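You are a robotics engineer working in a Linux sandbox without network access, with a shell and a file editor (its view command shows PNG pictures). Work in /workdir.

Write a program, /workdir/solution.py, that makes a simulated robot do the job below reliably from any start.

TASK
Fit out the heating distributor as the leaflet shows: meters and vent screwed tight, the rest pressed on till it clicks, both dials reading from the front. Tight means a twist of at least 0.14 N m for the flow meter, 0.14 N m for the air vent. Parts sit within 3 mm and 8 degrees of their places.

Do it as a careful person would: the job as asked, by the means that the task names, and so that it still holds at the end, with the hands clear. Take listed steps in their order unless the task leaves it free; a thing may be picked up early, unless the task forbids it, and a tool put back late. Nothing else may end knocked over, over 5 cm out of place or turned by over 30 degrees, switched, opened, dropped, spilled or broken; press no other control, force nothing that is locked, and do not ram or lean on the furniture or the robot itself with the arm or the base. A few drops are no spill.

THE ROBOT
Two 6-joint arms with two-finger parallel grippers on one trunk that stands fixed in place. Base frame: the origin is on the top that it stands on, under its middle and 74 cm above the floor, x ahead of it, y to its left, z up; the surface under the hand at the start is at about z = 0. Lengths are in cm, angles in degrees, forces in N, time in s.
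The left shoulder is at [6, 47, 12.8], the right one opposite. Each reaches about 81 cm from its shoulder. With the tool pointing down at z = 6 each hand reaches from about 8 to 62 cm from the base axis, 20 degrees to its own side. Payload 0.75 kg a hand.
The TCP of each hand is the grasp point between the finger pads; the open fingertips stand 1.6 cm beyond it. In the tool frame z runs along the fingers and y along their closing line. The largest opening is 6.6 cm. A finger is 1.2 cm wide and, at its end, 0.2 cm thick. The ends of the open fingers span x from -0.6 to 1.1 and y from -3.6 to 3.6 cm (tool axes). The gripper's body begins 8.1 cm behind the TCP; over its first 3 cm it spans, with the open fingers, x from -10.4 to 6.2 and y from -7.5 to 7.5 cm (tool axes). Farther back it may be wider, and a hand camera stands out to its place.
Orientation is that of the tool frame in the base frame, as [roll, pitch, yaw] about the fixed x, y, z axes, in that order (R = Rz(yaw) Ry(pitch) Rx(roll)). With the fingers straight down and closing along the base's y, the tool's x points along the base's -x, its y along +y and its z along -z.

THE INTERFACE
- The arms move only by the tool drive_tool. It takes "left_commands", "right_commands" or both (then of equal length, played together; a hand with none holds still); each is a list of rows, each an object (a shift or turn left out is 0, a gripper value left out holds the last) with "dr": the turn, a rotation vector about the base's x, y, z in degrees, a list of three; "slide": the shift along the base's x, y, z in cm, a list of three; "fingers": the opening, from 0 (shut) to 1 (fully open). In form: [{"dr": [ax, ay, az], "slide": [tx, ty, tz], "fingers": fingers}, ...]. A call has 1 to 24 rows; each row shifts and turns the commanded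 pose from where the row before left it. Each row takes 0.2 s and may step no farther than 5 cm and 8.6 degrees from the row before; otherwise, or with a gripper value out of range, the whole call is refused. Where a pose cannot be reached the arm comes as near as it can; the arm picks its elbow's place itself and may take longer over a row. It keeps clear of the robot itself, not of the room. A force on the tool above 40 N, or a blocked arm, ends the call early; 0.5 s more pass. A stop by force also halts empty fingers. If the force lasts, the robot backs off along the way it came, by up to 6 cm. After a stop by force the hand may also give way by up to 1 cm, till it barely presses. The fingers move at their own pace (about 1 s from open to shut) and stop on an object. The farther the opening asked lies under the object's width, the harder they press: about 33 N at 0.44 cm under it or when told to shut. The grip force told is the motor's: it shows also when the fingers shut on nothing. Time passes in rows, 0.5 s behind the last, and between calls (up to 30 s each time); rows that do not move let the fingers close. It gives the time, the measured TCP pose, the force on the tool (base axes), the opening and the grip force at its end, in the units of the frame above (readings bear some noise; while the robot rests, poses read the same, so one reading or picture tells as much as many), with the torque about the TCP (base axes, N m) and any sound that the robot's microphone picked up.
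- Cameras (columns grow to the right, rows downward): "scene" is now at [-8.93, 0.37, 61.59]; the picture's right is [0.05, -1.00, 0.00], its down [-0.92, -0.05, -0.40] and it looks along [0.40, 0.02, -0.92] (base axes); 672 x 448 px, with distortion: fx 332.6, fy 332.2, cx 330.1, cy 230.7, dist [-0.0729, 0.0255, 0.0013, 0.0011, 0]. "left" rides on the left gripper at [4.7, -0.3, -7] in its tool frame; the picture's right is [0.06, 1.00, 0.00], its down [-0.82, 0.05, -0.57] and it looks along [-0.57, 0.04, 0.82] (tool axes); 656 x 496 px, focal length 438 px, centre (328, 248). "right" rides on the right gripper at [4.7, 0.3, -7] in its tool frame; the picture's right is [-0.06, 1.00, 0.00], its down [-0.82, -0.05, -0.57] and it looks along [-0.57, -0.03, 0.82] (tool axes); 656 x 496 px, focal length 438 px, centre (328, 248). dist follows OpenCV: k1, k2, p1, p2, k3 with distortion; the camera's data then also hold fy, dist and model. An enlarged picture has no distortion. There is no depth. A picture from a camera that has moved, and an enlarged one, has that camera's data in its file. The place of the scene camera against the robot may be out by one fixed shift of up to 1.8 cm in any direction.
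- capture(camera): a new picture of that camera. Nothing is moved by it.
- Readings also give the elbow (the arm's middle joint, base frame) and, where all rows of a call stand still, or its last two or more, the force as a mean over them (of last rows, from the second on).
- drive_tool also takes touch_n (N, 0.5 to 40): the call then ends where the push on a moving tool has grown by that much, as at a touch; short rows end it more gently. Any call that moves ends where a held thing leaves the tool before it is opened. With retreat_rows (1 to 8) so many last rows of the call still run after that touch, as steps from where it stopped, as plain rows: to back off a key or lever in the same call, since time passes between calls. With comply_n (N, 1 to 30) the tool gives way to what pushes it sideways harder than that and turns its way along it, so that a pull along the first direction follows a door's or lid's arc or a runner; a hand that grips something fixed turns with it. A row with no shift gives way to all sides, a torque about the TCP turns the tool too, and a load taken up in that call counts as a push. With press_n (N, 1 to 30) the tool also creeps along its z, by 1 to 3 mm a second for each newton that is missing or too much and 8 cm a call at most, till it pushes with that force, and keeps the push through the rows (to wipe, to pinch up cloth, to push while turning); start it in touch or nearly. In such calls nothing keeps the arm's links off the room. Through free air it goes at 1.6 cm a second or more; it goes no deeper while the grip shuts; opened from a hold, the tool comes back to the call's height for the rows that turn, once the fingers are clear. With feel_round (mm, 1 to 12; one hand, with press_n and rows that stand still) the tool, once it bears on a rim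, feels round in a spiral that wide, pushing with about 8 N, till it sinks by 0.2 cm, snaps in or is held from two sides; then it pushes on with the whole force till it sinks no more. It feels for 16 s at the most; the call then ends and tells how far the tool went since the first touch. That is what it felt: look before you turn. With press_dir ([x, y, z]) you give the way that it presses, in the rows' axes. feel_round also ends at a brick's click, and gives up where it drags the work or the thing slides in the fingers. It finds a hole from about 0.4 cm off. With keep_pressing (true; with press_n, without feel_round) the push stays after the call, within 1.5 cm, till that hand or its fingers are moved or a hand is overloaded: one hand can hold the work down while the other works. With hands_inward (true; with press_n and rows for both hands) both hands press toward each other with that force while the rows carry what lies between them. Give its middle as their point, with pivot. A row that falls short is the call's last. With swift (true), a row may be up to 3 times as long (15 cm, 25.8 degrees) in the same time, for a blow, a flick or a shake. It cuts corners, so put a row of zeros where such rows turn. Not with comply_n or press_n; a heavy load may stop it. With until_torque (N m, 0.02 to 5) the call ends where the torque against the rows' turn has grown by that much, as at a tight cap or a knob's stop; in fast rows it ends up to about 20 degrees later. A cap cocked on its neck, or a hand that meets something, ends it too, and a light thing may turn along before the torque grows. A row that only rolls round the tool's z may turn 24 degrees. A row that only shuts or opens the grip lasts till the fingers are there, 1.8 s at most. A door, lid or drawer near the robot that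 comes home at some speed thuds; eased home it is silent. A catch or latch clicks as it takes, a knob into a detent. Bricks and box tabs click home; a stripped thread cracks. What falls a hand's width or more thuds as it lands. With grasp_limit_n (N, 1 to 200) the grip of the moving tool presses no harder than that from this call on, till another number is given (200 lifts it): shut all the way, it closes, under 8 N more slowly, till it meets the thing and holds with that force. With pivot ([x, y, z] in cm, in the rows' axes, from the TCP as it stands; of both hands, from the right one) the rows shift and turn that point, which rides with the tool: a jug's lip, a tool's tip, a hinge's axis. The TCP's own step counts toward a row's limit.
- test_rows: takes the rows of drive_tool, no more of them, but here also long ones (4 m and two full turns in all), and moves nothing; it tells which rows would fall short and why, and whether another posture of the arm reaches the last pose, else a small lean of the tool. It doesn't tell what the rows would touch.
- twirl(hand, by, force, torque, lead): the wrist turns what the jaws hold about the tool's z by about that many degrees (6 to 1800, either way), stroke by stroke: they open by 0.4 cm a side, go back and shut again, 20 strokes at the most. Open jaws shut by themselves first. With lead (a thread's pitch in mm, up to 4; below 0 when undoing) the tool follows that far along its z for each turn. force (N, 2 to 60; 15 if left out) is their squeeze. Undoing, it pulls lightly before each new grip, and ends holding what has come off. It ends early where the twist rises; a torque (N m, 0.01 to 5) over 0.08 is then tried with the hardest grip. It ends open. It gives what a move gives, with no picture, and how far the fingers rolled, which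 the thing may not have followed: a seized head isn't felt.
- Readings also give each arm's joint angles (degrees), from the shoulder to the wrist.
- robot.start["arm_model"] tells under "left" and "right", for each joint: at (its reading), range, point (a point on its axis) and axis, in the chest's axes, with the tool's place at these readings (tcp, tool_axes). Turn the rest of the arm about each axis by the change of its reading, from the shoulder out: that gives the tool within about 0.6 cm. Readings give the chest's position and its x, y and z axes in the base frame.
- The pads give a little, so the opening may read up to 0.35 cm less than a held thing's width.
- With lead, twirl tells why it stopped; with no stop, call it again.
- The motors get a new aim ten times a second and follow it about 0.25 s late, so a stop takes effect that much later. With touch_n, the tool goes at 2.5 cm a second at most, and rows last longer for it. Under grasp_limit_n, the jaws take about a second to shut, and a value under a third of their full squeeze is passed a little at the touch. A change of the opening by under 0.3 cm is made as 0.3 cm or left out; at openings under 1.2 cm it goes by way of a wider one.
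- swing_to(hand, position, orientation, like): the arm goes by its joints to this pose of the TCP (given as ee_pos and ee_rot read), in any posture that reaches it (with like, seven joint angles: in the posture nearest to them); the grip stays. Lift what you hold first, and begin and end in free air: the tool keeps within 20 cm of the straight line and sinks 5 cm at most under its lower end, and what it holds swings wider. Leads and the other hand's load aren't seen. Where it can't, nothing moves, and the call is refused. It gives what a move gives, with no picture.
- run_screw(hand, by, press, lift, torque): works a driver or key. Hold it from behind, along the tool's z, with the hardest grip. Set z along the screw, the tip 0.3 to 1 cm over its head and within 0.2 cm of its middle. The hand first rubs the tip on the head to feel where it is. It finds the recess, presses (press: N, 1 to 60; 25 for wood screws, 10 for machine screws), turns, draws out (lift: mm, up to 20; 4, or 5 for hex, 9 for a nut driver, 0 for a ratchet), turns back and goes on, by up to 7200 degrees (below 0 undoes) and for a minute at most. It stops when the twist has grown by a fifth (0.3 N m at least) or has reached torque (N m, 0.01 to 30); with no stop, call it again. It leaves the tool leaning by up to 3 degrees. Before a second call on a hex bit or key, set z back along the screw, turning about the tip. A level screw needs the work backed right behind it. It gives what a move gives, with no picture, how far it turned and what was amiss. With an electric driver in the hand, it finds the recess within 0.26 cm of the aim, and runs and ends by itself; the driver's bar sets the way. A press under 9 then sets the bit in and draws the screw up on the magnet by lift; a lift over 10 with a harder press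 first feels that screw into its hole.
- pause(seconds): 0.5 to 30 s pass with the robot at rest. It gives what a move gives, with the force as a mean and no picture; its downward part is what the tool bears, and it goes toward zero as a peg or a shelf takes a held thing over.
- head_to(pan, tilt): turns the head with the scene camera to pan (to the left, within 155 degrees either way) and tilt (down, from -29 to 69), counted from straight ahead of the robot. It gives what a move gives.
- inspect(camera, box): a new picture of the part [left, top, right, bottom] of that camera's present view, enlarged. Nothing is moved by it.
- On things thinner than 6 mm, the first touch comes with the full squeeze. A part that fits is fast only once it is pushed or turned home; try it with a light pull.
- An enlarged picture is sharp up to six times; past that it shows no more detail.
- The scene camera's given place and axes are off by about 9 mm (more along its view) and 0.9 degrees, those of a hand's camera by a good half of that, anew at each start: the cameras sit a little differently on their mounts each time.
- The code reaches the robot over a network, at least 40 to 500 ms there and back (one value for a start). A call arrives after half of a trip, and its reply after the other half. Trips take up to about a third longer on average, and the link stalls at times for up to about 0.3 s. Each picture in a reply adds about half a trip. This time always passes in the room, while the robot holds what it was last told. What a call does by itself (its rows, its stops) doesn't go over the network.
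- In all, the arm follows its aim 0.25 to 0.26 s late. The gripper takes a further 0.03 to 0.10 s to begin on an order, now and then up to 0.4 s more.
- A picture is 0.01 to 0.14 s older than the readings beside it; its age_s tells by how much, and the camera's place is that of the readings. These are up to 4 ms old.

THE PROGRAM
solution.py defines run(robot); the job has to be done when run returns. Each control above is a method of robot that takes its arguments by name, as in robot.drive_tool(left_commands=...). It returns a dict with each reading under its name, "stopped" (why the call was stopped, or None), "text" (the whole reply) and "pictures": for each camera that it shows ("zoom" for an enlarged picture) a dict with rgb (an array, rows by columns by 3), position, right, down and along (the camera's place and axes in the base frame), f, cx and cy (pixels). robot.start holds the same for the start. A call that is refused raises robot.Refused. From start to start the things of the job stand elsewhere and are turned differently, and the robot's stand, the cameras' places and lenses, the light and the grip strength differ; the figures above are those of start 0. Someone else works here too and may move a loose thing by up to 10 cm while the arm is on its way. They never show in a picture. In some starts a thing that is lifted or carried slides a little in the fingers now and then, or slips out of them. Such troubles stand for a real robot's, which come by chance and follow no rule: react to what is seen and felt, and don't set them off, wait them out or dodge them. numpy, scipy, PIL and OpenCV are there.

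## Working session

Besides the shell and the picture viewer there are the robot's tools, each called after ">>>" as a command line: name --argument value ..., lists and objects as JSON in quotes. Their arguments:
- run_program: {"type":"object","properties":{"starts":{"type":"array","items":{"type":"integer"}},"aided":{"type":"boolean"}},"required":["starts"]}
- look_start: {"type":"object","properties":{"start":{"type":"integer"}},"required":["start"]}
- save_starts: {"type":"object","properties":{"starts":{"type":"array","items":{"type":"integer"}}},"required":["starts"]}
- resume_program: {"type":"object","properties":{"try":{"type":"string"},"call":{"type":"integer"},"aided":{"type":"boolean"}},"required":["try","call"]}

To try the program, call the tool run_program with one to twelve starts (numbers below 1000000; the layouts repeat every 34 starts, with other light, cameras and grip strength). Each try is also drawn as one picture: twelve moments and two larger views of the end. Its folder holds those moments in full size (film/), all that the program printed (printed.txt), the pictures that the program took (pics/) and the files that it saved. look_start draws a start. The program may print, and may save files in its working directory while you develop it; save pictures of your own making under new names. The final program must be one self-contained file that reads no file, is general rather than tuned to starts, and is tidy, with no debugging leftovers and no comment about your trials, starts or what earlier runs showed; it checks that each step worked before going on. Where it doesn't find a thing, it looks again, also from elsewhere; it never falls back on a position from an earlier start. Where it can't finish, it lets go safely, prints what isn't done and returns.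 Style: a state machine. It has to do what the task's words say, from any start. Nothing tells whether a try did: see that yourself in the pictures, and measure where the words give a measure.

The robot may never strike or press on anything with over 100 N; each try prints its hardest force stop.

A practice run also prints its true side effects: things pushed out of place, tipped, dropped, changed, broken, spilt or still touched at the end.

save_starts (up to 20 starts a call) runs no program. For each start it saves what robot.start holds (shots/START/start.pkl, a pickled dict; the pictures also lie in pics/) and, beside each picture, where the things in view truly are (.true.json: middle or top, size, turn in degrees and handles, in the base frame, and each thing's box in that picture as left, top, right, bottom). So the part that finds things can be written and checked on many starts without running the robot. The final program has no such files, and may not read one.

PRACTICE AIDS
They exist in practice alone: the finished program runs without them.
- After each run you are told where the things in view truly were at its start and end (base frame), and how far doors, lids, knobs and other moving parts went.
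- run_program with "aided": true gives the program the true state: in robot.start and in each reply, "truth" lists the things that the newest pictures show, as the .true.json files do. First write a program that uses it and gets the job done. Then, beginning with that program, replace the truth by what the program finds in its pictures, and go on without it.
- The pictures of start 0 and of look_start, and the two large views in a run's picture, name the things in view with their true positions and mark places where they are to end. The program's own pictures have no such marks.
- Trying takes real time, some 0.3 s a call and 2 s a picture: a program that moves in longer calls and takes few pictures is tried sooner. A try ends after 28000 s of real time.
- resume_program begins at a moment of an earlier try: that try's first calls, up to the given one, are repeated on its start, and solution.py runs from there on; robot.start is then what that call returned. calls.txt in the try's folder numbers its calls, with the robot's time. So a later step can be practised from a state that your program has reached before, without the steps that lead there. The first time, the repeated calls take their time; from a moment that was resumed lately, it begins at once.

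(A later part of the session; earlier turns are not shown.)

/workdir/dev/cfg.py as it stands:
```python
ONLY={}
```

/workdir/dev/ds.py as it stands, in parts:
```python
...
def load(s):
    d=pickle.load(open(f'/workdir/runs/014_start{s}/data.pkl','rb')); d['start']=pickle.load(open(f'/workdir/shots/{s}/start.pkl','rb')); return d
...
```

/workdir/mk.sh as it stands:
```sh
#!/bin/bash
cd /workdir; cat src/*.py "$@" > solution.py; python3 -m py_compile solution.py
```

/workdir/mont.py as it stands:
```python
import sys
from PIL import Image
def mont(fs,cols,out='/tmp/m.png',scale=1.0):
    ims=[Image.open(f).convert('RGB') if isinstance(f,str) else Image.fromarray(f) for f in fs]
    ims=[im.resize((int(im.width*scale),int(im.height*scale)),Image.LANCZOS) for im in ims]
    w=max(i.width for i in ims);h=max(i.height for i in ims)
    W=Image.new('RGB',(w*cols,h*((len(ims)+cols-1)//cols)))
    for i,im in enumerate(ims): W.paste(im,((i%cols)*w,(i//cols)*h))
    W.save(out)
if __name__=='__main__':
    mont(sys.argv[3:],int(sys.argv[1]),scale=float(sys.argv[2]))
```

```bash
cd /workdir; ./mk.sh; cmp solution.py /tmp/solution_run43.py && echo restored; ls shots | tr '\n' ' '; ls shots/0 shots/0/pics; python3 -c "
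import json
d=json.load(open('shots/0/pics/000_scene.true.json'))
print(type(d), list(d)[:5] if isinstance(d,dict) else d[:2])
print(json.dumps(d)[:1500])"; ls runs/043_start32/pics | head -12
```

```text
restored
0 1 10 11 12 13 14 15 16 2 3 4 5 6 7 8 9 shots/0:
pics
start.pkl

shots/0/pics:
000_left.json
000_left.png
000_left.true.json
000_right.json
000_right.png
000_right.true.json
000_scene.json
000_scene.png
000_scene.true.json
<class 'dict'> ['time_s', 'things']
{"time_s": 0.0, "things": [{"name": "heating distributor", "centre": [30.1, 6.0, 5.5], "size": [32.8, 14.4, 8.6], "yaw": -91.0, "tilt": 0, "foot_top_z": [1.2, 9.8], "box": [235, 129, 405, 209]}, {"name": "flow meter", "centre": [41.0, 43.7, 4.8], "size": [2.4, 2.4, 6.8], "yaw": -91.0, "tilt": 0, "foot_top_z": [1.4, 8.2], "box": [148, 107, 168, 130]}, {"name": "flow meter", "centre": [41.0, 38.1, 4.8], "size": [2.4, 2.4, 6.8], "yaw": -91.0, "tilt": 0, "foot_top_z": [1.4, 8.2], "box": [174, 107, 192, 131]}, {"name": "flow meter", "centre": [40.9, 32.5, 4.8], "size": [2.4, 2.4, 6.8], "yaw": -91.0, "tilt": 0, "foot_top_z": [1.4, 8.2], "box": [198, 108, 215, 131]}, {"name": "flow meter", "centre": [41.8, 23.5, 2.4], "size": [2.4, 2.4, 6.8], "yaw": -156.0, "tilt": 90, "foot_top_z": [1.2, 3.6], "box": [243, 113, 254, 137]}, {"name": "air vent", "centre": [40.2, -32.0, 5.2], "size": [2.8, 2.8, 6.0], "yaw": -91.0, "tilt": 0, "foot_top_z": [2.2, 8.2], "box": [490, 124, 512, 145]}, {"name": "lock collar", "centre": [34.2, 28.8, 1.9], "size": [3.2, 3.4, 1.3], "yaw": -91.0, "tilt": 0, "foot_top_z": [1.2, 2.5], "box": [212, 146, 229, 162]}, {"name": "lock collar", "centre": [34.4, 37.7, 1.9], "size": [3.2, 3.4, 1.3], "yaw": -168.0, "tilt": 0, "foot_top_z": [1.2, 2.5], "box": [173, 144, 191, 160]}, {"name": "lock collar",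 "centre": [48.7, 33.0, 0.7], "size": [3.2, 3.4, 1.3], "yaw": -121.0, "tilt": 0, "foot_top_z": [0.0, 1.3], "box": [209, 100, 225, 114]}, {"name": "lock collar", "centre": [
000_left.json
000_left.png
000_right.json
000_right.png
000_scene.json
000_scene.png
005_scene.json
005_scene.png
006_zoom.json
006_zoom.png
007_zoom.json
007_zoom.png
```

>>> look_start --start 32

```text
time_s: 0.0
left_ee_pos: [31.59, 16.15, 26.29]
left_ee_rot: [179.5, -0.4, 179.9]
left_force: [-0.7, -0.6, 0.3]
left_torque: [-0.04, -0.02, 0.0]
left_width: 6.59
left_gripper_force: 0.0
left_joint angles: [50.3, 9.3, 0.0, 71.5, 0.0, 99.9, 50.2]
left_elbow: [12.81, 38.8, 41.49]
right_ee_pos: [33.88, -10.25, 26.2]
right_ee_rot: [-179.4, -0.3, -180.0]
right_force: [0.1, 0.5, -0.6]
right_torque: [-0.05, 0.0, 0.03]
right_width: 6.59
right_gripper_force: 0.0
right_joint angles: [52.8, 23.7, 0.0, 50.2, 0.0, 106.7, 52.8]
right_elbow: [16.59, -33.01, 37.93]
chest position: [0.01, -0.0, 12.8]
chest axes: [[1.0, 0.0, 0.0], [0.0, 1.0, 0.0], [0.0, 0.0, 1.0]]
head pan, tilt: [-7.6, 56.2]
pictures: runs/045_start32/pics/000_scene.png, runs/045_start32/pics/000_right.png, runs/045_start32/pics/000_left.png
```

View /workdir/runs/045_start32/pics/000_scene.png

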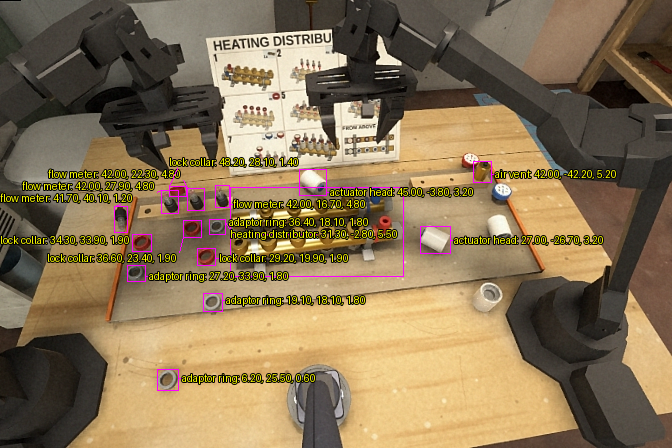

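```bash
cd /workdir; ls runs/045_start32/pics; python3 - <<'E'
import json,glob
for s in range(17):
    d=json.load(open(f'shots/{s}/pics/000_scene.true.json'))
    t=d['things'][0]; print(s,t['name'],t['yaw'],end=' | ')
    keys=set(k for t in d['things'] for k in t); 
print(keys)
E
ls *.png dev/*.png 2>/dev/null | head; ls runs/00[1-3]*/pics | head -40
```

```text
000_left.json
000_left.png
000_right.json
000_right.png
000_scene.json
000_scene.png
0 heating distributor -91.0 | 1 heating distributor -90.0 | 2 heating distributor -90.0 | 3 heating distributor -90.0 | 4 heating distributor 139.0 | 5 heating distributor -91.0 | 6 heating distributor 99.0 | 7 heating distributor -14.0 | 8 heating distributor -90.0 | 9 heating distributor -90.0 | 10 heating distributor -90.0 | 11 heating distributor -90.0 | 12 heating distributor -91.0 | 13 heating distributor -90.0 | 14 heating distributor -90.0 | 15 heating distributor -90.0 | 16 heating distributor -90.0 | {'box', 'tilt', 'name', 'size', 'centre', 'yaw', 'foot_top_z'}
runs/002_start0/pics:
000_left.json
000_left.png
000_right.json
000_right.png
000_scene.json
000_scene.png
002_scene.json
002_scene.png
003_zoom.json
003_zoom.png
004_zoom.json
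004_zoom.png
005_zoom.json
005_zoom.png
006_zoom.json
006_zoom.png
007_zoom.json
007_zoom.png

runs/003_start4/pics:
000_left.json
000_left.png
000_right.json
000_right.png
000_scene.json
000_scene.png
```

```bash
cd /workdir; python3 mont.py 3 0.62 $(ls runs/002_start0/pics/*zoom.png | head -9)
```

```text
(no output)
```

View /tmp/m.png

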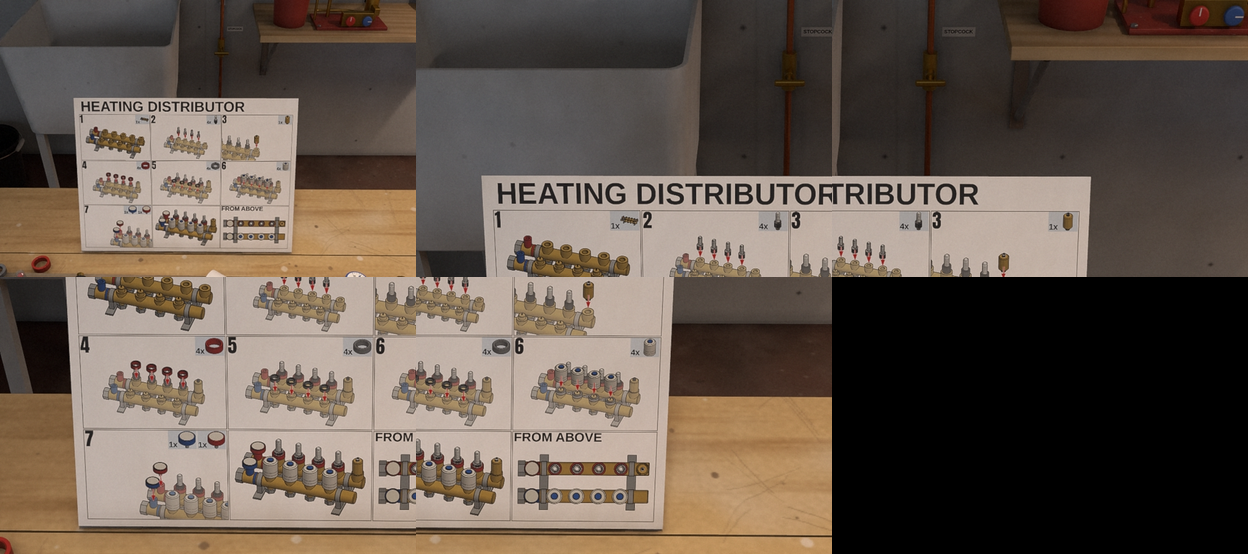

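```bash
cd /workdir; python3 - <<'E'
import glob,cv2,numpy as np
ims=[]
for s in (29,30,31,32,33,58,60,61,62,85,86,87):
    f=sorted(glob.glob(f'runs/043_start{s}/film/11_*.png'))[0]; im=cv2.imread(f); h,w=im.shape[:2]
    im=cv2.resize(im[int(.15*h):int(.85*h),int(.08*w):int(.92*w)],(564,314),interpolation=cv2.INTER_CUBIC); cv2.putText(im,str(s),(5,25),0,0.9,(0,255,255),2); ims.append(im)
cv2.imwrite('/tmp/m.png',np.vstack([np.hstack(ims[i:i+3]) for i in range(0,12,3)]))
E
cmp solution.py /tmp/solution_run43.py && cmp solution.py runs/043_start29/solution.py && echo same; for s in 30 31 32 33 60; do echo == $s; cat runs/043_start$s/printed.txt | cut -c1-160; done
```

```text
same
== 30
carry: stopped in row 6 (right hand): the held thing left the tool; the commanded pose is now the measured one
The distributor is fitted out.
== 31
carry: stopped in row 1 (right hand): the held thing left the tool; the commanded pose is now the measured one
The distributor is fitted out.
== 32
pick: something is in the fingers' way
The distributor is fitted out.
== 33
pick: the actuator head sticks on its seat
carry: stopped in row 5 (right hand): the held thing left the tool; the commanded pose is now the measured one
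The distributor is fitted out.
== 60
perch: stopped in row 1 (right hand): the force on the tool passed its limit at 40 N (the readings are from after the stop); the commanded pose is now the measu
The distributor is fitted out.
```

View /tmp/m.png

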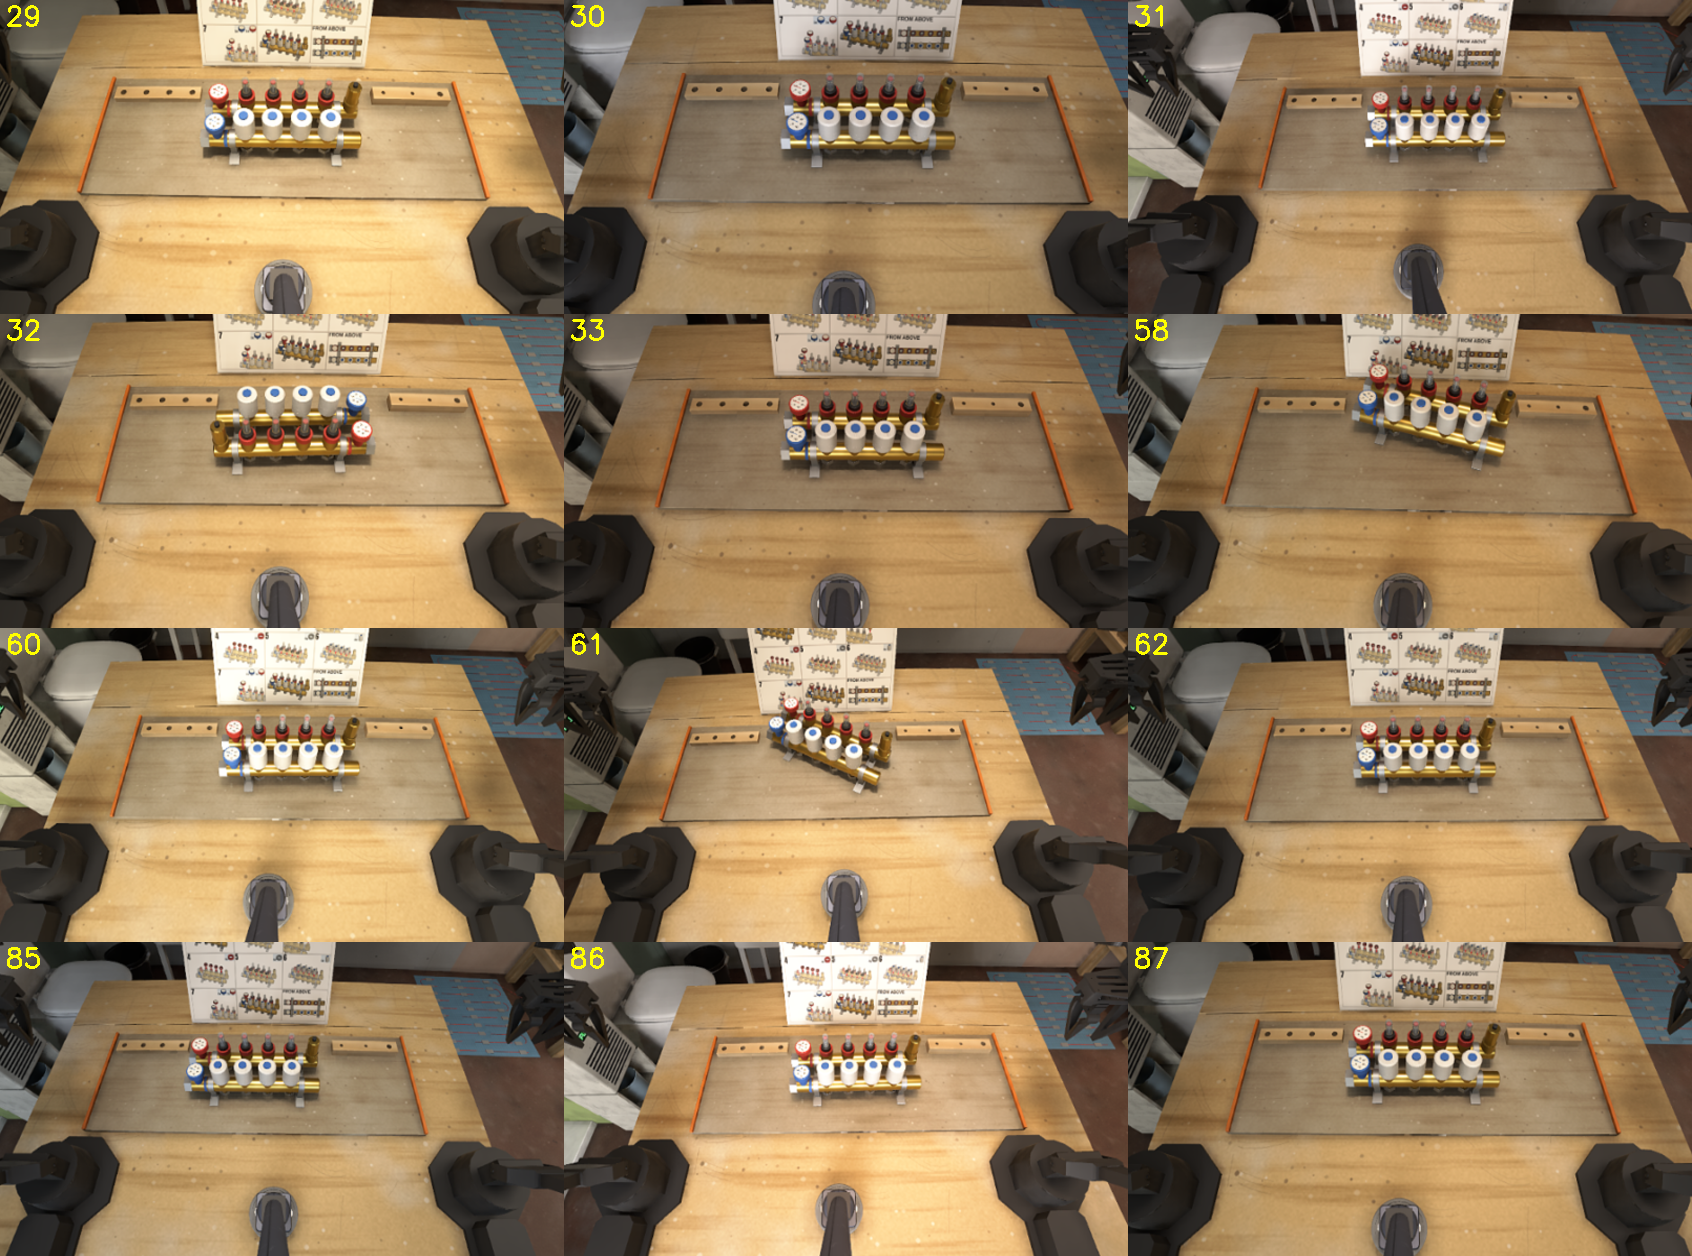

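>>> run_program --starts '[205,207,210,211,216,217,219,242]'

```text
start 205: the program ran to its end; ended at 1452 s after 1020 calls; force stops 1, the hardest at 40 N; side effects: none; picture: runs/046_start205/film.png
truly, at the start (base frame, cm): heating distributor middle [31.5, 5.6, 5.5], turned -90.0 degrees; flow meter middle [42.0, 43.5, 4.8], turned -90.0 degrees; flow meter middle [42.0, 37.9, 4.8], turned -90.0 degrees; flow meter middle [42.0, 32.3, 4.8], turned -90.0 degrees; flow meter middle [42.0, 26.7, 4.8], turned -90.0 degrees; air vent middle [42.0, -32.2, 5.2], turned -90.0 degrees; lock collar middle [34.3, 28.6, 1.9], turned -94.0 degrees; lock collar middle [48.8, 42.9, 1.2], turned -47.0 degrees; lock collar middle [48.8, 30.4, 1.2], turned -18.0 degrees; lock collar middle [35.9, 44.9, 1.9], turned 69.0 degrees; adaptor ring middle [32.4, 34.1, 1.8], turned 13.0 degrees; adaptor ring middle [28.9, 27.3, 1.8], turned 3.0 degrees; adaptor ring middle [12.7, 35.2, 0.6], turned 75.0 degrees; adaptor ring middle [19.7, 43.1, 1.8], turned -130.0 degrees; actuator head middle [50.3, -10.4, 2.6], turned 30.0 degrees; actuator head middle [53.1, -35.4, 2.0], turned 4.0 degrees
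truly, at the end (base frame, cm): heating distributor middle [31.5, 5.6, 5.5], turned -90.0 degrees; flow meter middle [35.1, 1.8, 11.2], turned 178.0 degrees; flow meter middle [35.1, -3.7, 11.2], turned -108.0 degrees; flow meter middle [35.1, 12.8, 11.2], turned -132.0 degrees; flow meter middle [35.1, 7.3, 11.2], turned -107.0 degrees; air vent middle [35.1, -9.1, 10.8], turned -69.0 degrees; lock collar middle [35.1, -3.7, 9.7], turned -163.0 degrees; lock collar middle [35.1, 7.3, 9.7], turned -102.0 degrees; lock collar middle [35.1, 12.8, 9.7], turned 111.0 degrees; lock collar middle [35.1, 1.8, 9.7], turned -135.0 degrees; actuator head middle [27.9, 12.8, 10.8], turned -50.0 degrees; actuator head middle [27.9, 7.3, 10.8], turned -24.0 degrees; actuator head middle [27.9, 1.8, 10.8], turned -81.0 degrees; actuator head middle [27.9, -3.7, 10.8], turned -165.0 degrees; red thermometer middle [35.1, 18.5, 9.5], turned -90.0 degrees; blue thermometer middle [27.9, 18.5, 9.5], turned -90.0 degrees
The distributor is fitted out.

start 207: the program ran to its end; ended at 1454 s after 923 calls; force stops 0; side effects: none; picture: runs/046_start207/film.png
truly, at the start (base frame, cm): heating distributor middle [31.5, -5.4, 5.5], turned -90.0 degrees; flow meter middle [41.9, 32.5, 4.8], turned -90.0 degrees; flow meter middle [41.9, 26.9, 4.8], turned -90.0 degrees; flow meter middle [41.9, 21.3, 4.8], turned -90.0 degrees; flow meter middle [41.9, 15.7, 4.8], turned -90.0 degrees; air vent middle [42.0, -43.2, 5.2], turned -90.0 degrees; lock collar middle [27.3, 23.0, 1.9], turned -62.0 degrees; lock collar middle [47.9, 30.2, 1.5], turned -179.0 degrees; lock collar middle [47.0, 17.6, 1.9], turned -68.0 degrees; lock collar middle [37.1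, 32.0, 1.9], turned 30.0 degrees; adaptor ring middle [34.0, 26.1, 1.8], turned 27.0 degrees; adaptor ring middle [27.6, 30.1, 1.8], turned 5.0 degrees; adaptor ring middle [18.3, 19.2, 1.8], turned -173.0 degrees; adaptor ring middle [18.8, 33.2, 1.8], turned 96.0 degrees; actuator head middle [46.1, -16.2, 3.2], turned -76.0 degrees; actuator head middle [30.8, -42.7, 3.2], turned 99.0 degrees
truly, at the end (base frame, cm): heating distributor middle [31.4, -5.4, 5.5], turned -90.0 degrees; flow meter middle [35.0, -9.2, 11.2], turned 141.0 degrees; flow meter middle [35.0, -14.7, 11.2], turned -10.0 degrees; flow meter middle [35.0, -3.7, 11.2], turned -113.0 degrees; flow meter middle [35.0, 1.8, 11.2], turned 170.0 degrees; air vent middle [35.0, -20.1, 10.8], turned -57.0 degrees; lock collar middle [35.0, 1.8, 9.7], turned -76.0 degrees; lock collar middle [35.0, -3.7, 9.7], turned 170.0 degrees; lock collar middle [35.0, -9.2, 9.7], turned -124.0 degrees; lock collar middle [35.0, -14.7, 9.7], turned -54.0 degrees; actuator head middle [27.8, 1.8, 10.8], turned -119.0 degrees; actuator head middle [27.8, -3.7, 10.8], turned -42.0 degrees; actuator head middle [27.8, -9.2, 10.8], turned 122.0 degrees; actuator head middle [27.8, -14.7, 10.8], turned 47.0 degrees; red thermometer middle [35.0, 7.5, 9.5], turned -90.0 degrees; blue thermometer middle [27.8, 7.5, 9.5], turned -90.0 degrees
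The distributor is fitted out.

start 210: the program ran to its end; ended at 1511 s after 1030 calls; force stops 1, the hardest at 40 N; side effects: none; picture: runs/046_start210/film.png
truly, at the start (base frame, cm): heating distributor middle [38.8, -5.7, 5.5], turned 99.0 degrees; flow meter middle [42.2, 40.7, 1.2], turned 88.0 degrees; flow meter middle [42.0, 27.9, 4.8], turned -90.0 degrees; flow meter middle [42.0, 22.3, 4.8], turned -90.0 degrees; flow meter middle [42.0, 16.7, 4.8], turned -90.0 degrees; air vent middle [42.0, -42.2, 5.2], turned -90.0 degrees; lock collar middle [37.7, 24.3, 1.9], turned 180.0 degrees; lock collar middle [48.0, 33.9, 1.5], turned -80.0 degrees; lock collar middle [29.4, 28.5, 1.9], turned -112.0 degrees; lock collar middle [48.2, 18.7, 1.4], turned 98.0 degrees; adaptor ring middle [33.4, 18.4, 1.8], turned -140.0 degrees; adaptor ring middle [28.3, 35.1, 1.8], turned -99.0 degrees; adaptor ring middle [13.4, 22.3, 0.6], turned 151.0 degrees; adaptor ring middle [19.2, 35.6, 1.8], turned 30.0 degrees; actuator head middle [34.0, -27.5, 3.8], turned -90.0 degrees; actuator head middle [49.8, -40.6, 2.0], turned 102.0 degrees
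truly, at the end (base frame, cm): heating distributor middle [38.8, -5.7, 5.5], turned 99.0 degrees; flow meter middle [33.8, 2.9, 11.2], turned -123.0 degrees; flow meter middle [36.3, -13.4, 11.2], turned -157.0 degrees; flow meter middle [35.5, -7.9, 11.2], turned -129.0 degrees; flow meter middle [34.6, -2.5, 11.2], turned -131.0 degrees; air vent middle [33.0, 8.3, 10.8], turned 121.0 degrees; lock collar middle [35.5, -7.9, 9.7], turned 105.0 degrees; lock collar middle [34.6, -2.5, 9.7], turned -83.0 degrees; lock collar middle [36.3, -13.4, 9.7], turned 174.0 degrees; lock collar middle [33.8, 2.9, 9.7], turned -113.0 degrees; adaptor ring middle [41.8, -1.4, 8.6], turned 143.0 degrees; actuator head middle [43.4, -12.3, 10.8], turned -41.0 degrees; actuator head middle [42.6, -6.8, 10.8], turned -22.0 degrees; actuator head middle [41.8, -1.4, 10.8], turned 87.0 degrees; actuator head middle [40.9, 4.1, 10.8], turned -161.0 degrees; red thermometer middle [37.2, -19.0, 9.5], turned 99.0 degrees
The distributor is fitted out.

start 211: the program ran to its end; ended at 1648 s after 1209 calls; force stops 4, the hardest at 40 N; side effects: none; picture: runs/046_start211/film.png
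truly, at the start (base frame, cm): heating distributor middle [33.2, -6.0, 5.5], turned -14.0 degrees; flow meter middle [42.0, 33.5, 4.8], turned -90.0 degrees; flow meter middle [42.0, 27.9, 4.8], turned -90.0 degrees; flow meter middle [42.0, 22.3, 4.8], turned -90.0 degrees; flow meter middle [41.9, 10.7, 2.4], turned -6.0 degrees; air vent middle [42.0, -42.2, 5.2], turned -90.0 degrees; lock collar middle [35.3, 18.5, 1.9], turned -90.0 degrees; lock collar middle [37.2, 27.8, 1.9], turned 54.0 degrees; lock collar middle [46.5, 24.2, 1.9], turned 90.0 degrees; lock collar middle [27.8, 14.7, 1.9], turned -122.0 degrees; adaptor ring middle [28.1, 28.2, 1.8], turned 133.0 degrees; adaptor ring middle [31.6, 35.6, 1.8], turned -152.0 degrees; adaptor ring middle [13.1, 24.8, 0.6], turned 119.0 degrees; adaptor ring middle [20.6, 28.7, 1.8], turned -17.0 degrees; actuator head middle [29.9, -24.3, 3.2], turned 5.0 degrees; actuator head middle [35.9, -37.6, 3.2], turned -3.0 degrees
truly, at the end (base frame, cm): heating distributor middle [33.2, -6.0, 5.5], turned -14.0 degrees; flow meter middle [32.4, -2.1, 11.2], turned -135.0 degrees; flow meter middle [37.8, -3.4, 11.2], turned -132.0 degrees; flow meter middle [43.1, -4.8, 11.2], turned -139.0 degrees; flow meter middle [27.1, -0.8, 11.2], turned 69.0 degrees; air vent middle [48.4, -6.1, 10.8], turned -25.0 degrees; lock collar middle [37.8, -3.4, 9.7], turned -146.0 degrees; lock collar middle [27.1, -0.8, 9.7], turned 25.0 degrees; lock collar middle [32.4, -2.1, 9.7], turned 29.0 degrees; lock collar middle [43.1, -4.8, 9.7], turned -117.0 degrees; actuator head middle [25.4, -7.8, 10.8], turned -146.0 degrees; actuator head middle [30.7, -9.1, 10.8], turned 85.0 degrees; actuator head middle [36.0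, -10.4, 10.8], turned -73.0 degrees; actuator head middle [41.4, -11.8, 10.8], turned -59.0 degrees; red thermometer middle [21.6, 0.6, 9.5], turned -14.0 degrees; blue thermometer middle [19.8, -6.4, 9.5], turned -15.0 degrees
The distributor is fitted out.

start 216: the program ran to its end; ended at 1483 s after 1041 calls; force stops 0; side effects: none; picture: runs/046_start216/film.png
truly, at the start (base frame, cm): heating distributor middle [36.1, -3.5, 5.5], turned -91.0 degrees; flow meter middle [42.0, 33.5, 4.8], turned -90.0 degrees; flow meter middle [42.0, 27.9, 4.8], turned -90.0 degrees; flow meter middle [42.0, 22.3, 4.8], turned -90.0 degrees; flow meter middle [42.0, 16.7, 4.8], turned -90.0 degrees; air vent middle [42.0, -42.2, 5.2], turned -90.0 degrees; lock collar middle [35.8, 21.9, 1.9], turned 145.0 degrees; lock collar middle [47.9, 21.3, 1.5], turned -136.0 degrees; lock collar middle [48.2, 27.7, 1.4], turned -92.0 degrees; lock collar middle [28.7, 18.5, 1.9], turned -90.0 degrees; adaptor ring middle [36.7, 35.0, 1.8], turned -89.0 degrees; adaptor ring middle [29.1, 24.0, 1.8], turned 5.0 degrees; adaptor ring middle [21.3, 35.0, 1.8], turned 119.0 degrees; adaptor ring middle [16.3, 21.1, 1.1], turned -157.0 degrees; actuator head middle [50.6, -23.6, 2.0], turned 0.0 degrees; actuator head middle [26.3, -44.4, 3.2], turned 84.0 degrees
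truly, at the end (base frame, cm): heating distributor middle [36.1, -3.6, 5.5], turned -91.0 degrees; flow meter middle [39.7, -1.9, 11.2], turned -133.0 degrees; flow meter middle [39.6, -7.4, 11.2], turned -130.0 degrees; flow meter middle [39.8, 3.6, 11.2], turned -123.0 degrees; flow meter middle [39.5, -12.9, 11.2], turned -162.0 degrees; air vent middle [39.4, -18.3, 10.8], turned -119.0 degrees; lock collar middle [39.5, -12.9, 9.7], turned 83.0 degrees; lock collar middle [39.8, 3.6, 9.7], turned 167.0 degrees; lock collar middle [39.7, -1.9, 9.7], turned -105.0 degrees; lock collar middle [39.6, -7.4, 9.7], turned 177.0 degrees; actuator head middle [32.6, 3.7, 10.8], turned 107.0 degrees; actuator head middle [32.5, -1.8, 10.8], turned -164.0 degrees; actuator head middle [32.4, -7.3, 10.8], turned -128.0 degrees; actuator head middle [32.3, -12.8, 10.8], turned -2.0 degrees; red thermometer middle [39.8, 9.3, 9.5], turned -91.0 degrees; blue thermometer middle [32.6, 9.4, 9.5], turned -90.0 degrees
pick: the adaptor ring isn't where it was
The distributor is fitted out.

start 217: the program ran to its end; ended at 1564 s after 1000 calls; force stops 1, the hardest at 40 N; side effects: none; picture: runs/046_start217/film.png
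truly, at the start (base frame, cm): heating distributor middle [31.5, -4.4, 5.5], turned -90.0 degrees; flow meter middle [42.0, 33.5, 4.8], turned -90.0 degrees; flow meter middle [42.0, 27.9, 4.8], turned -90.0 degrees; flow meter middle [42.0, 22.3, 4.8], turned -90.0 degrees; flow meter middle [42.0, 16.7, 4.8], turned -90.0 degrees; air vent middle [42.0, -42.2, 5.2], turned -90.0 degrees; lock collar middle [48.1, 21.2, 1.4], turned 123.0 degrees; lock collar middle [48.3, 31.5, 1.4], turned 44.0 degrees; lock collar middle [35.8, 20.8, 1.9], turned 2.0 degrees; lock collar middle [28.2, 24.0, 1.9], turned 43.0 degrees; adaptor ring middle [30.1, 31.8, 1.8], turned -100.0 degrees; adaptor ring middle [35.9, 27.1, 1.8], turned -24.0 degrees; adaptor ring middle [20.1, 19.6, 1.8], turned -15.0 degrees; adaptor ring middle [23.8, 33.5, 1.8], turned -113.0 degrees; actuator head middle [45.2, -19.1, 3.2], turned 44.0 degrees; actuator head middle [35.8, -38.0, 3.2], turned -178.0 degrees
truly, at the end (base frame, cm): heating distributor middle [31.5, -4.4, 5.5], turned -90.0 degrees; flow meter middle [35.1, -13.7, 11.2], turned -4.0 degrees; flow meter middle [35.1, -2.7, 11.2], turned -129.0 degrees; flow meter middle [35.1, -8.2, 11.2], turned 179.0 degrees; flow meter middle [35.1, 2.8, 11.2], turned -149.0 degrees; air vent middle [35.1, -19.1, 10.8], turned -75.0 degrees; lock collar middle [35.1, 2.8, 9.7], turned 70.0 degrees; lock collar middle [35.1, -2.7, 9.7], turned 29.0 degrees; lock collar middle [35.1, -8.2, 9.7], turned -75.0 degrees; lock collar middle [35.1, -13.7, 9.7], turned -9.0 degrees; actuator head middle [27.9, 2.8, 10.8], turned -163.0 degrees; actuator head middle [27.9, -2.7, 10.8], turned -159.0 degrees; actuator head middle [27.9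, -8.2, 10.8], turned -109.0 degrees; actuator head middle [27.9, -13.7, 10.8], turned -159.0 degrees; red thermometer middle [35.1, 8.5, 9.5], turned -90.0 degrees; blue thermometer middle [27.9, 8.5, 9.5], turned -90.0 degrees
The distributor is fitted out.

start 219: the program ran to its end; ended at 1952 s after 1113 calls; force stops 2, the hardest at 40 N; side effects: none; picture: runs/046_start219/film.png
truly, at the start (base frame, cm): heating distributor middle [31.5, -4.4, 5.5], turned -90.0 degrees; flow meter middle [42.0, 33.5, 4.8], turned -90.0 degrees; flow meter middle [42.0, 27.9, 4.8], turned -90.0 degrees; flow meter middle [42.0, 22.3, 4.8], turned -90.0 degrees; flow meter middle [43.4, 12.3, 2.4], turned -33.0 degrees; air vent middle [42.0, -42.2, 5.2], turned -90.0 degrees; lock collar middle [34.7, 21.1, 1.9], turned 119.0 degrees; lock collar middle [48.0, 31.4, 1.5], turned 21.0 degrees; lock collar middle [29.9, 31.0, 1.9], turned -64.0 degrees; lock collar middle [28.7, 20.3, 1.9], turned -120.0 degrees; adaptor ring middle [28.7, 25.3, 1.8], turned -90.0 degrees; adaptor ring middle [47.9, 23.5, 1.4], turned 44.0 degrees; adaptor ring middle [18.2, 31.6, 1.8], turned 6.0 degrees; adaptor ring middle [2.7, 21.8, 0.6], turned -113.0 degrees; actuator head middle [43.1, -12.4, 3.2], turned 143.0 degrees; actuator head middle [36.5, -43.7, 3.2], turned 136.0 degrees
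truly, at the end (base frame, cm): heating distributor middle [31.4, -4.5, 5.5], turned -91.0 degrees; flow meter middle [34.9, -13.9, 11.2], turned -16.0 degrees; flow meter middle [35.0, -8.4, 11.2], turned -124.0 degrees; flow meter middle [35.0, -2.9, 11.2], turned -129.0 degrees; flow meter middle [35.1, 2.6, 11.2], turned 178.0 degrees; air vent middle [34.8, -19.3, 10.8], turned -56.0 degrees; lock collar middle [35.1, 2.6, 9.7], turned 100.0 degrees; lock collar middle [35.0, -2.9, 9.7], turned 5.0 degrees; lock collar middle [34.9, -13.9, 9.7], turned -144.0 degrees; lock collar middle [35.0, -8.4, 9.7], turned 136.0 degrees; actuator head middle [27.9, 2.7, 10.8], turned -163.0 degrees; actuator head middle [27.8, -2.8, 10.8], turned -142.0 degrees; actuator head middle [27.8, -8.3, 10.8], turned -97.0 degrees; actuator head middle [27.7, -13.8, 10.8], turned -180.0 degrees; red thermometer middle [35.1, 8.3, 9.5], turned -91.0 degrees; blue thermometer middle [27.9, 8.4, 9.5], turned -90.0 degrees
perch: the lock collar doesn't go into its seat
The distributor is fitted out.

start 242: the program ran to its end; ended at 1350 s after 917 calls; force stops 0; side effects: none; picture: runs/046_start242/film.png
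truly, at the start (base frame, cm): heating distributor middle [32.3, 5.9, 5.5], turned 139.0 degrees; flow meter middle [42.0, 43.5, 4.8], turned -90.0 degrees; flow meter middle [42.0, 37.9, 4.8], turned -90.0 degrees; flow meter middle [42.0, 32.3, 4.8], turned -90.0 degrees; flow meter middle [42.0, 26.7, 4.8], turned -90.0 degrees; air vent middle [42.0, -32.2, 5.2], turned -90.0 degrees; lock collar middle [48.0, 45.7, 1.5], turned -178.0 degrees; lock collar middle [35.3, 35.3, 1.9], turned -90.0 degrees; lock collar middle [29.6, 42.2, 1.9], turned 69.0 degrees; lock collar middle [48.1, 35.6, 1.4], turned 41.0 degrees; adaptor ring middle [28.7, 35.3, 1.8], turned -90.0 degrees; adaptor ring middle [33.5, 27.9, 1.8], turned 83.0 degrees; adaptor ring middle [23.0, 36.2, 1.8], turned -121.0 degrees; adaptor ring middle [3.9, 28.9, 0.6], turned -14.0 degrees; actuator head middle [51.6, -17.5, 2.0], turned 25.0 degrees; actuator head middle [51.1, -23.0, 2.0], turned 59.0 degrees
truly, at the end (base frame, cm): heating distributor middle [32.2, 6.0, 5.5], turned 139.0 degrees; flow meter middle [27.0, 5.8, 11.2], turned 171.0 degrees; flow meter middle [31.1, 2.1, 11.2], turned -147.0 degrees; flow meter middle [35.2, -1.5, 11.2], turned -115.0 degrees; flow meter middle [22.9, 9.4, 11.2], turned -122.0 degrees; air vent middle [18.8, 13.0, 10.8], turned -53.0 degrees; lock collar middle [22.9, 9.4, 9.7], turned 134.0 degrees; lock collar middle [31.1, 2.1, 9.7], turned -144.0 degrees; lock collar middle [27.0, 5.8, 9.7], turned 11.0 degrees; lock collar middle [35.2, -1.5, 9.7], turned -84.0 degrees; actuator head middle [40.0, 3.9, 10.8], turned 60.0 degrees; actuator head middle [35.9, 7.5, 10.8], turned -106.0 degrees; actuator head middle [31.7, 11.2, 10.8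], turned -17.0 degrees; actuator head middle [27.6, 14.8, 10.8], turned -20.0 degrees; red thermometer middle [39.5, -5.3, 9.5], turned 139.0 degrees; blue thermometer middle [44.3, 0.1, 9.5], turned 139.0 degrees
The distributor is fitted out.
```

```bash
cd /workdir; python3 - <<'E'
import glob,cv2,os,numpy as np
ims=[]
for s in (205,207,210,211,216,217,219,242):
    f=sorted(glob.glob(f'runs/046_start{s}/film/11_*.png'))[0]; im=cv2.imread(f); h,w=im.shape[:2]
    im=cv2.resize(im[int(.15*h):int(.85*h),int(.08*w):int(.92*w)],(440,245),interpolation=cv2.INTER_AREA); cv2.putText(im,str(s),(5,25),0,0.9,(0,255,255),2); ims.append(im)
top=np.vstack([np.hstack(ims[i:i+4]) for i in (0,4)])
fs=sorted(glob.glob('runs/046_start210/pics/*.png'),key=lambda f:int(os.path.basename(f).split('_')[0])); print(fs[-3:])
low=np.hstack([cv2.resize(cv2.imread(f),(880,665),interpolation=cv2.INTER_CUBIC) for f in (fs[-2],fs[-1])])
cv2.imwrite('/tmp/m.png',np.vstack([top,low]))
E
cmp solution.py runs/046_start210/solution.py && echo same
```

```text
['runs/046_start210/pics/1082_right.png', 'runs/046_start210/pics/1089_right.png', 'runs/046_start210/pics/1093_right.png']
same
```

View /tmp/m.png

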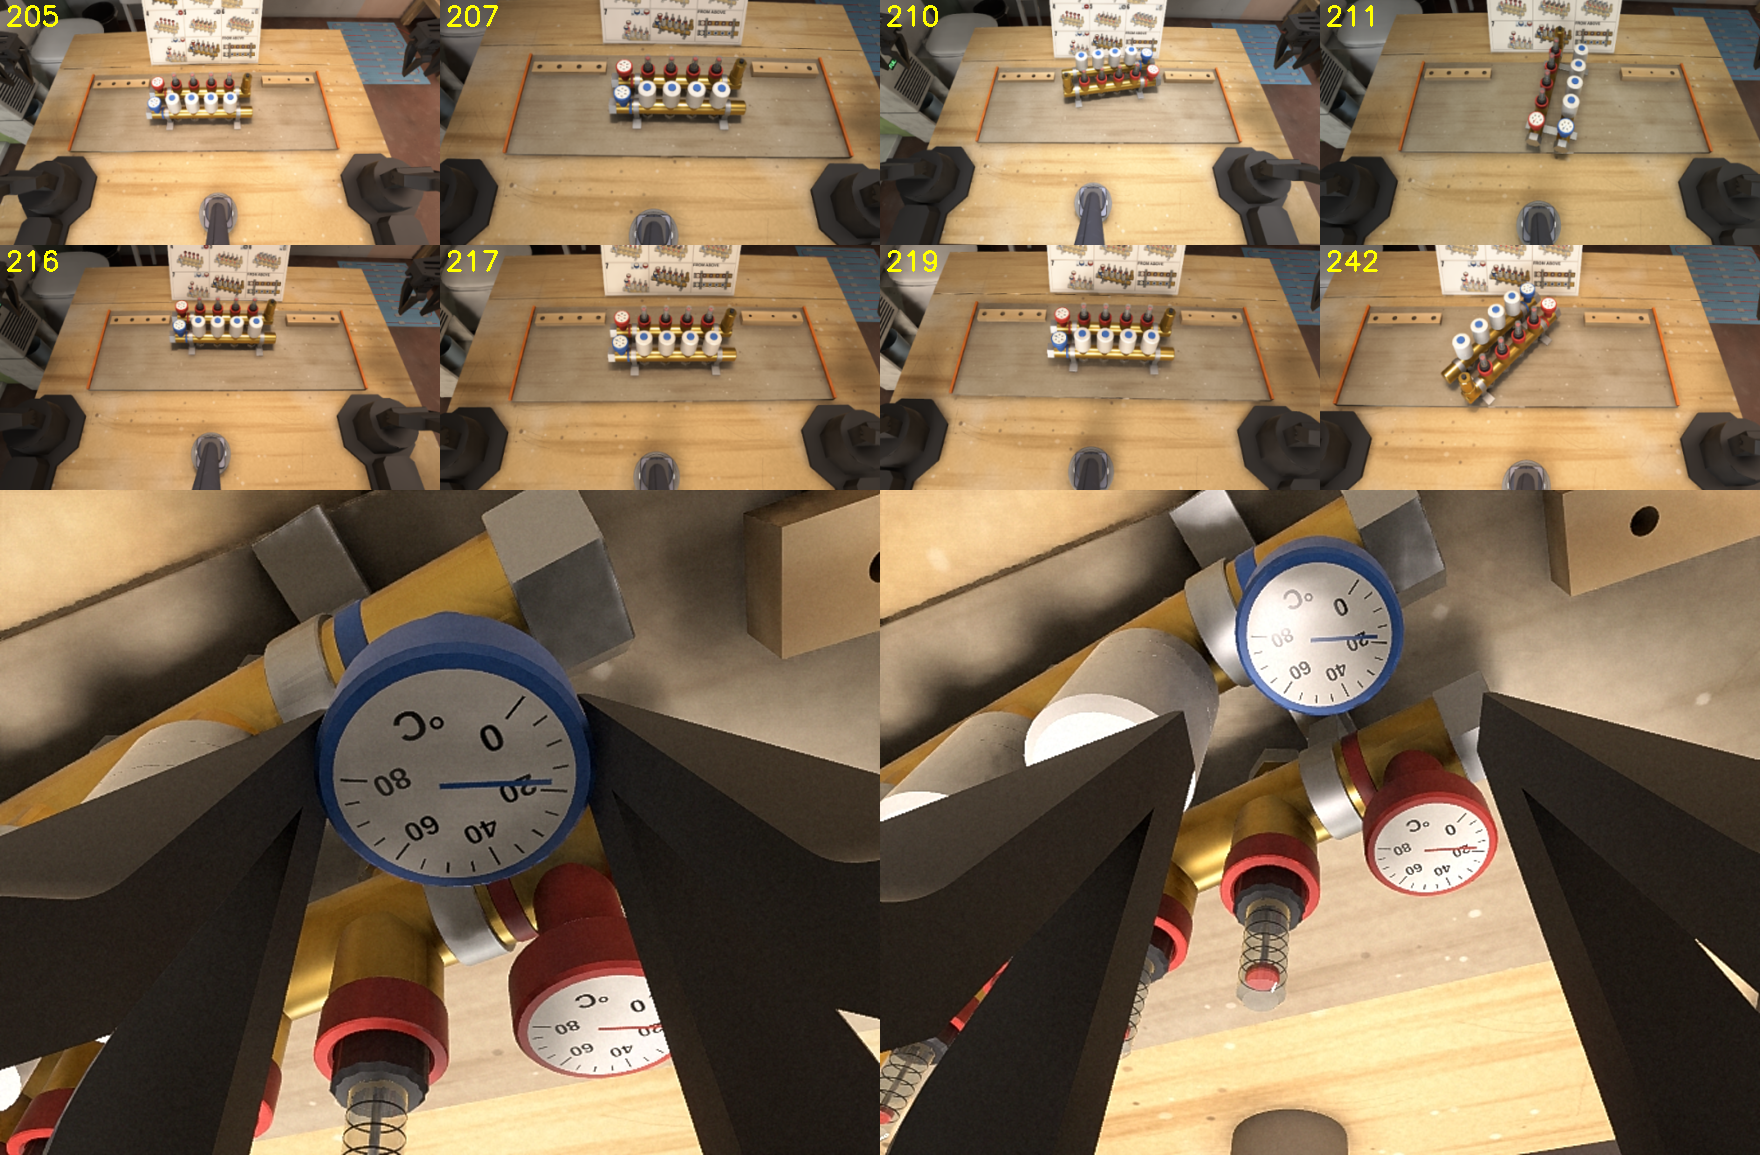

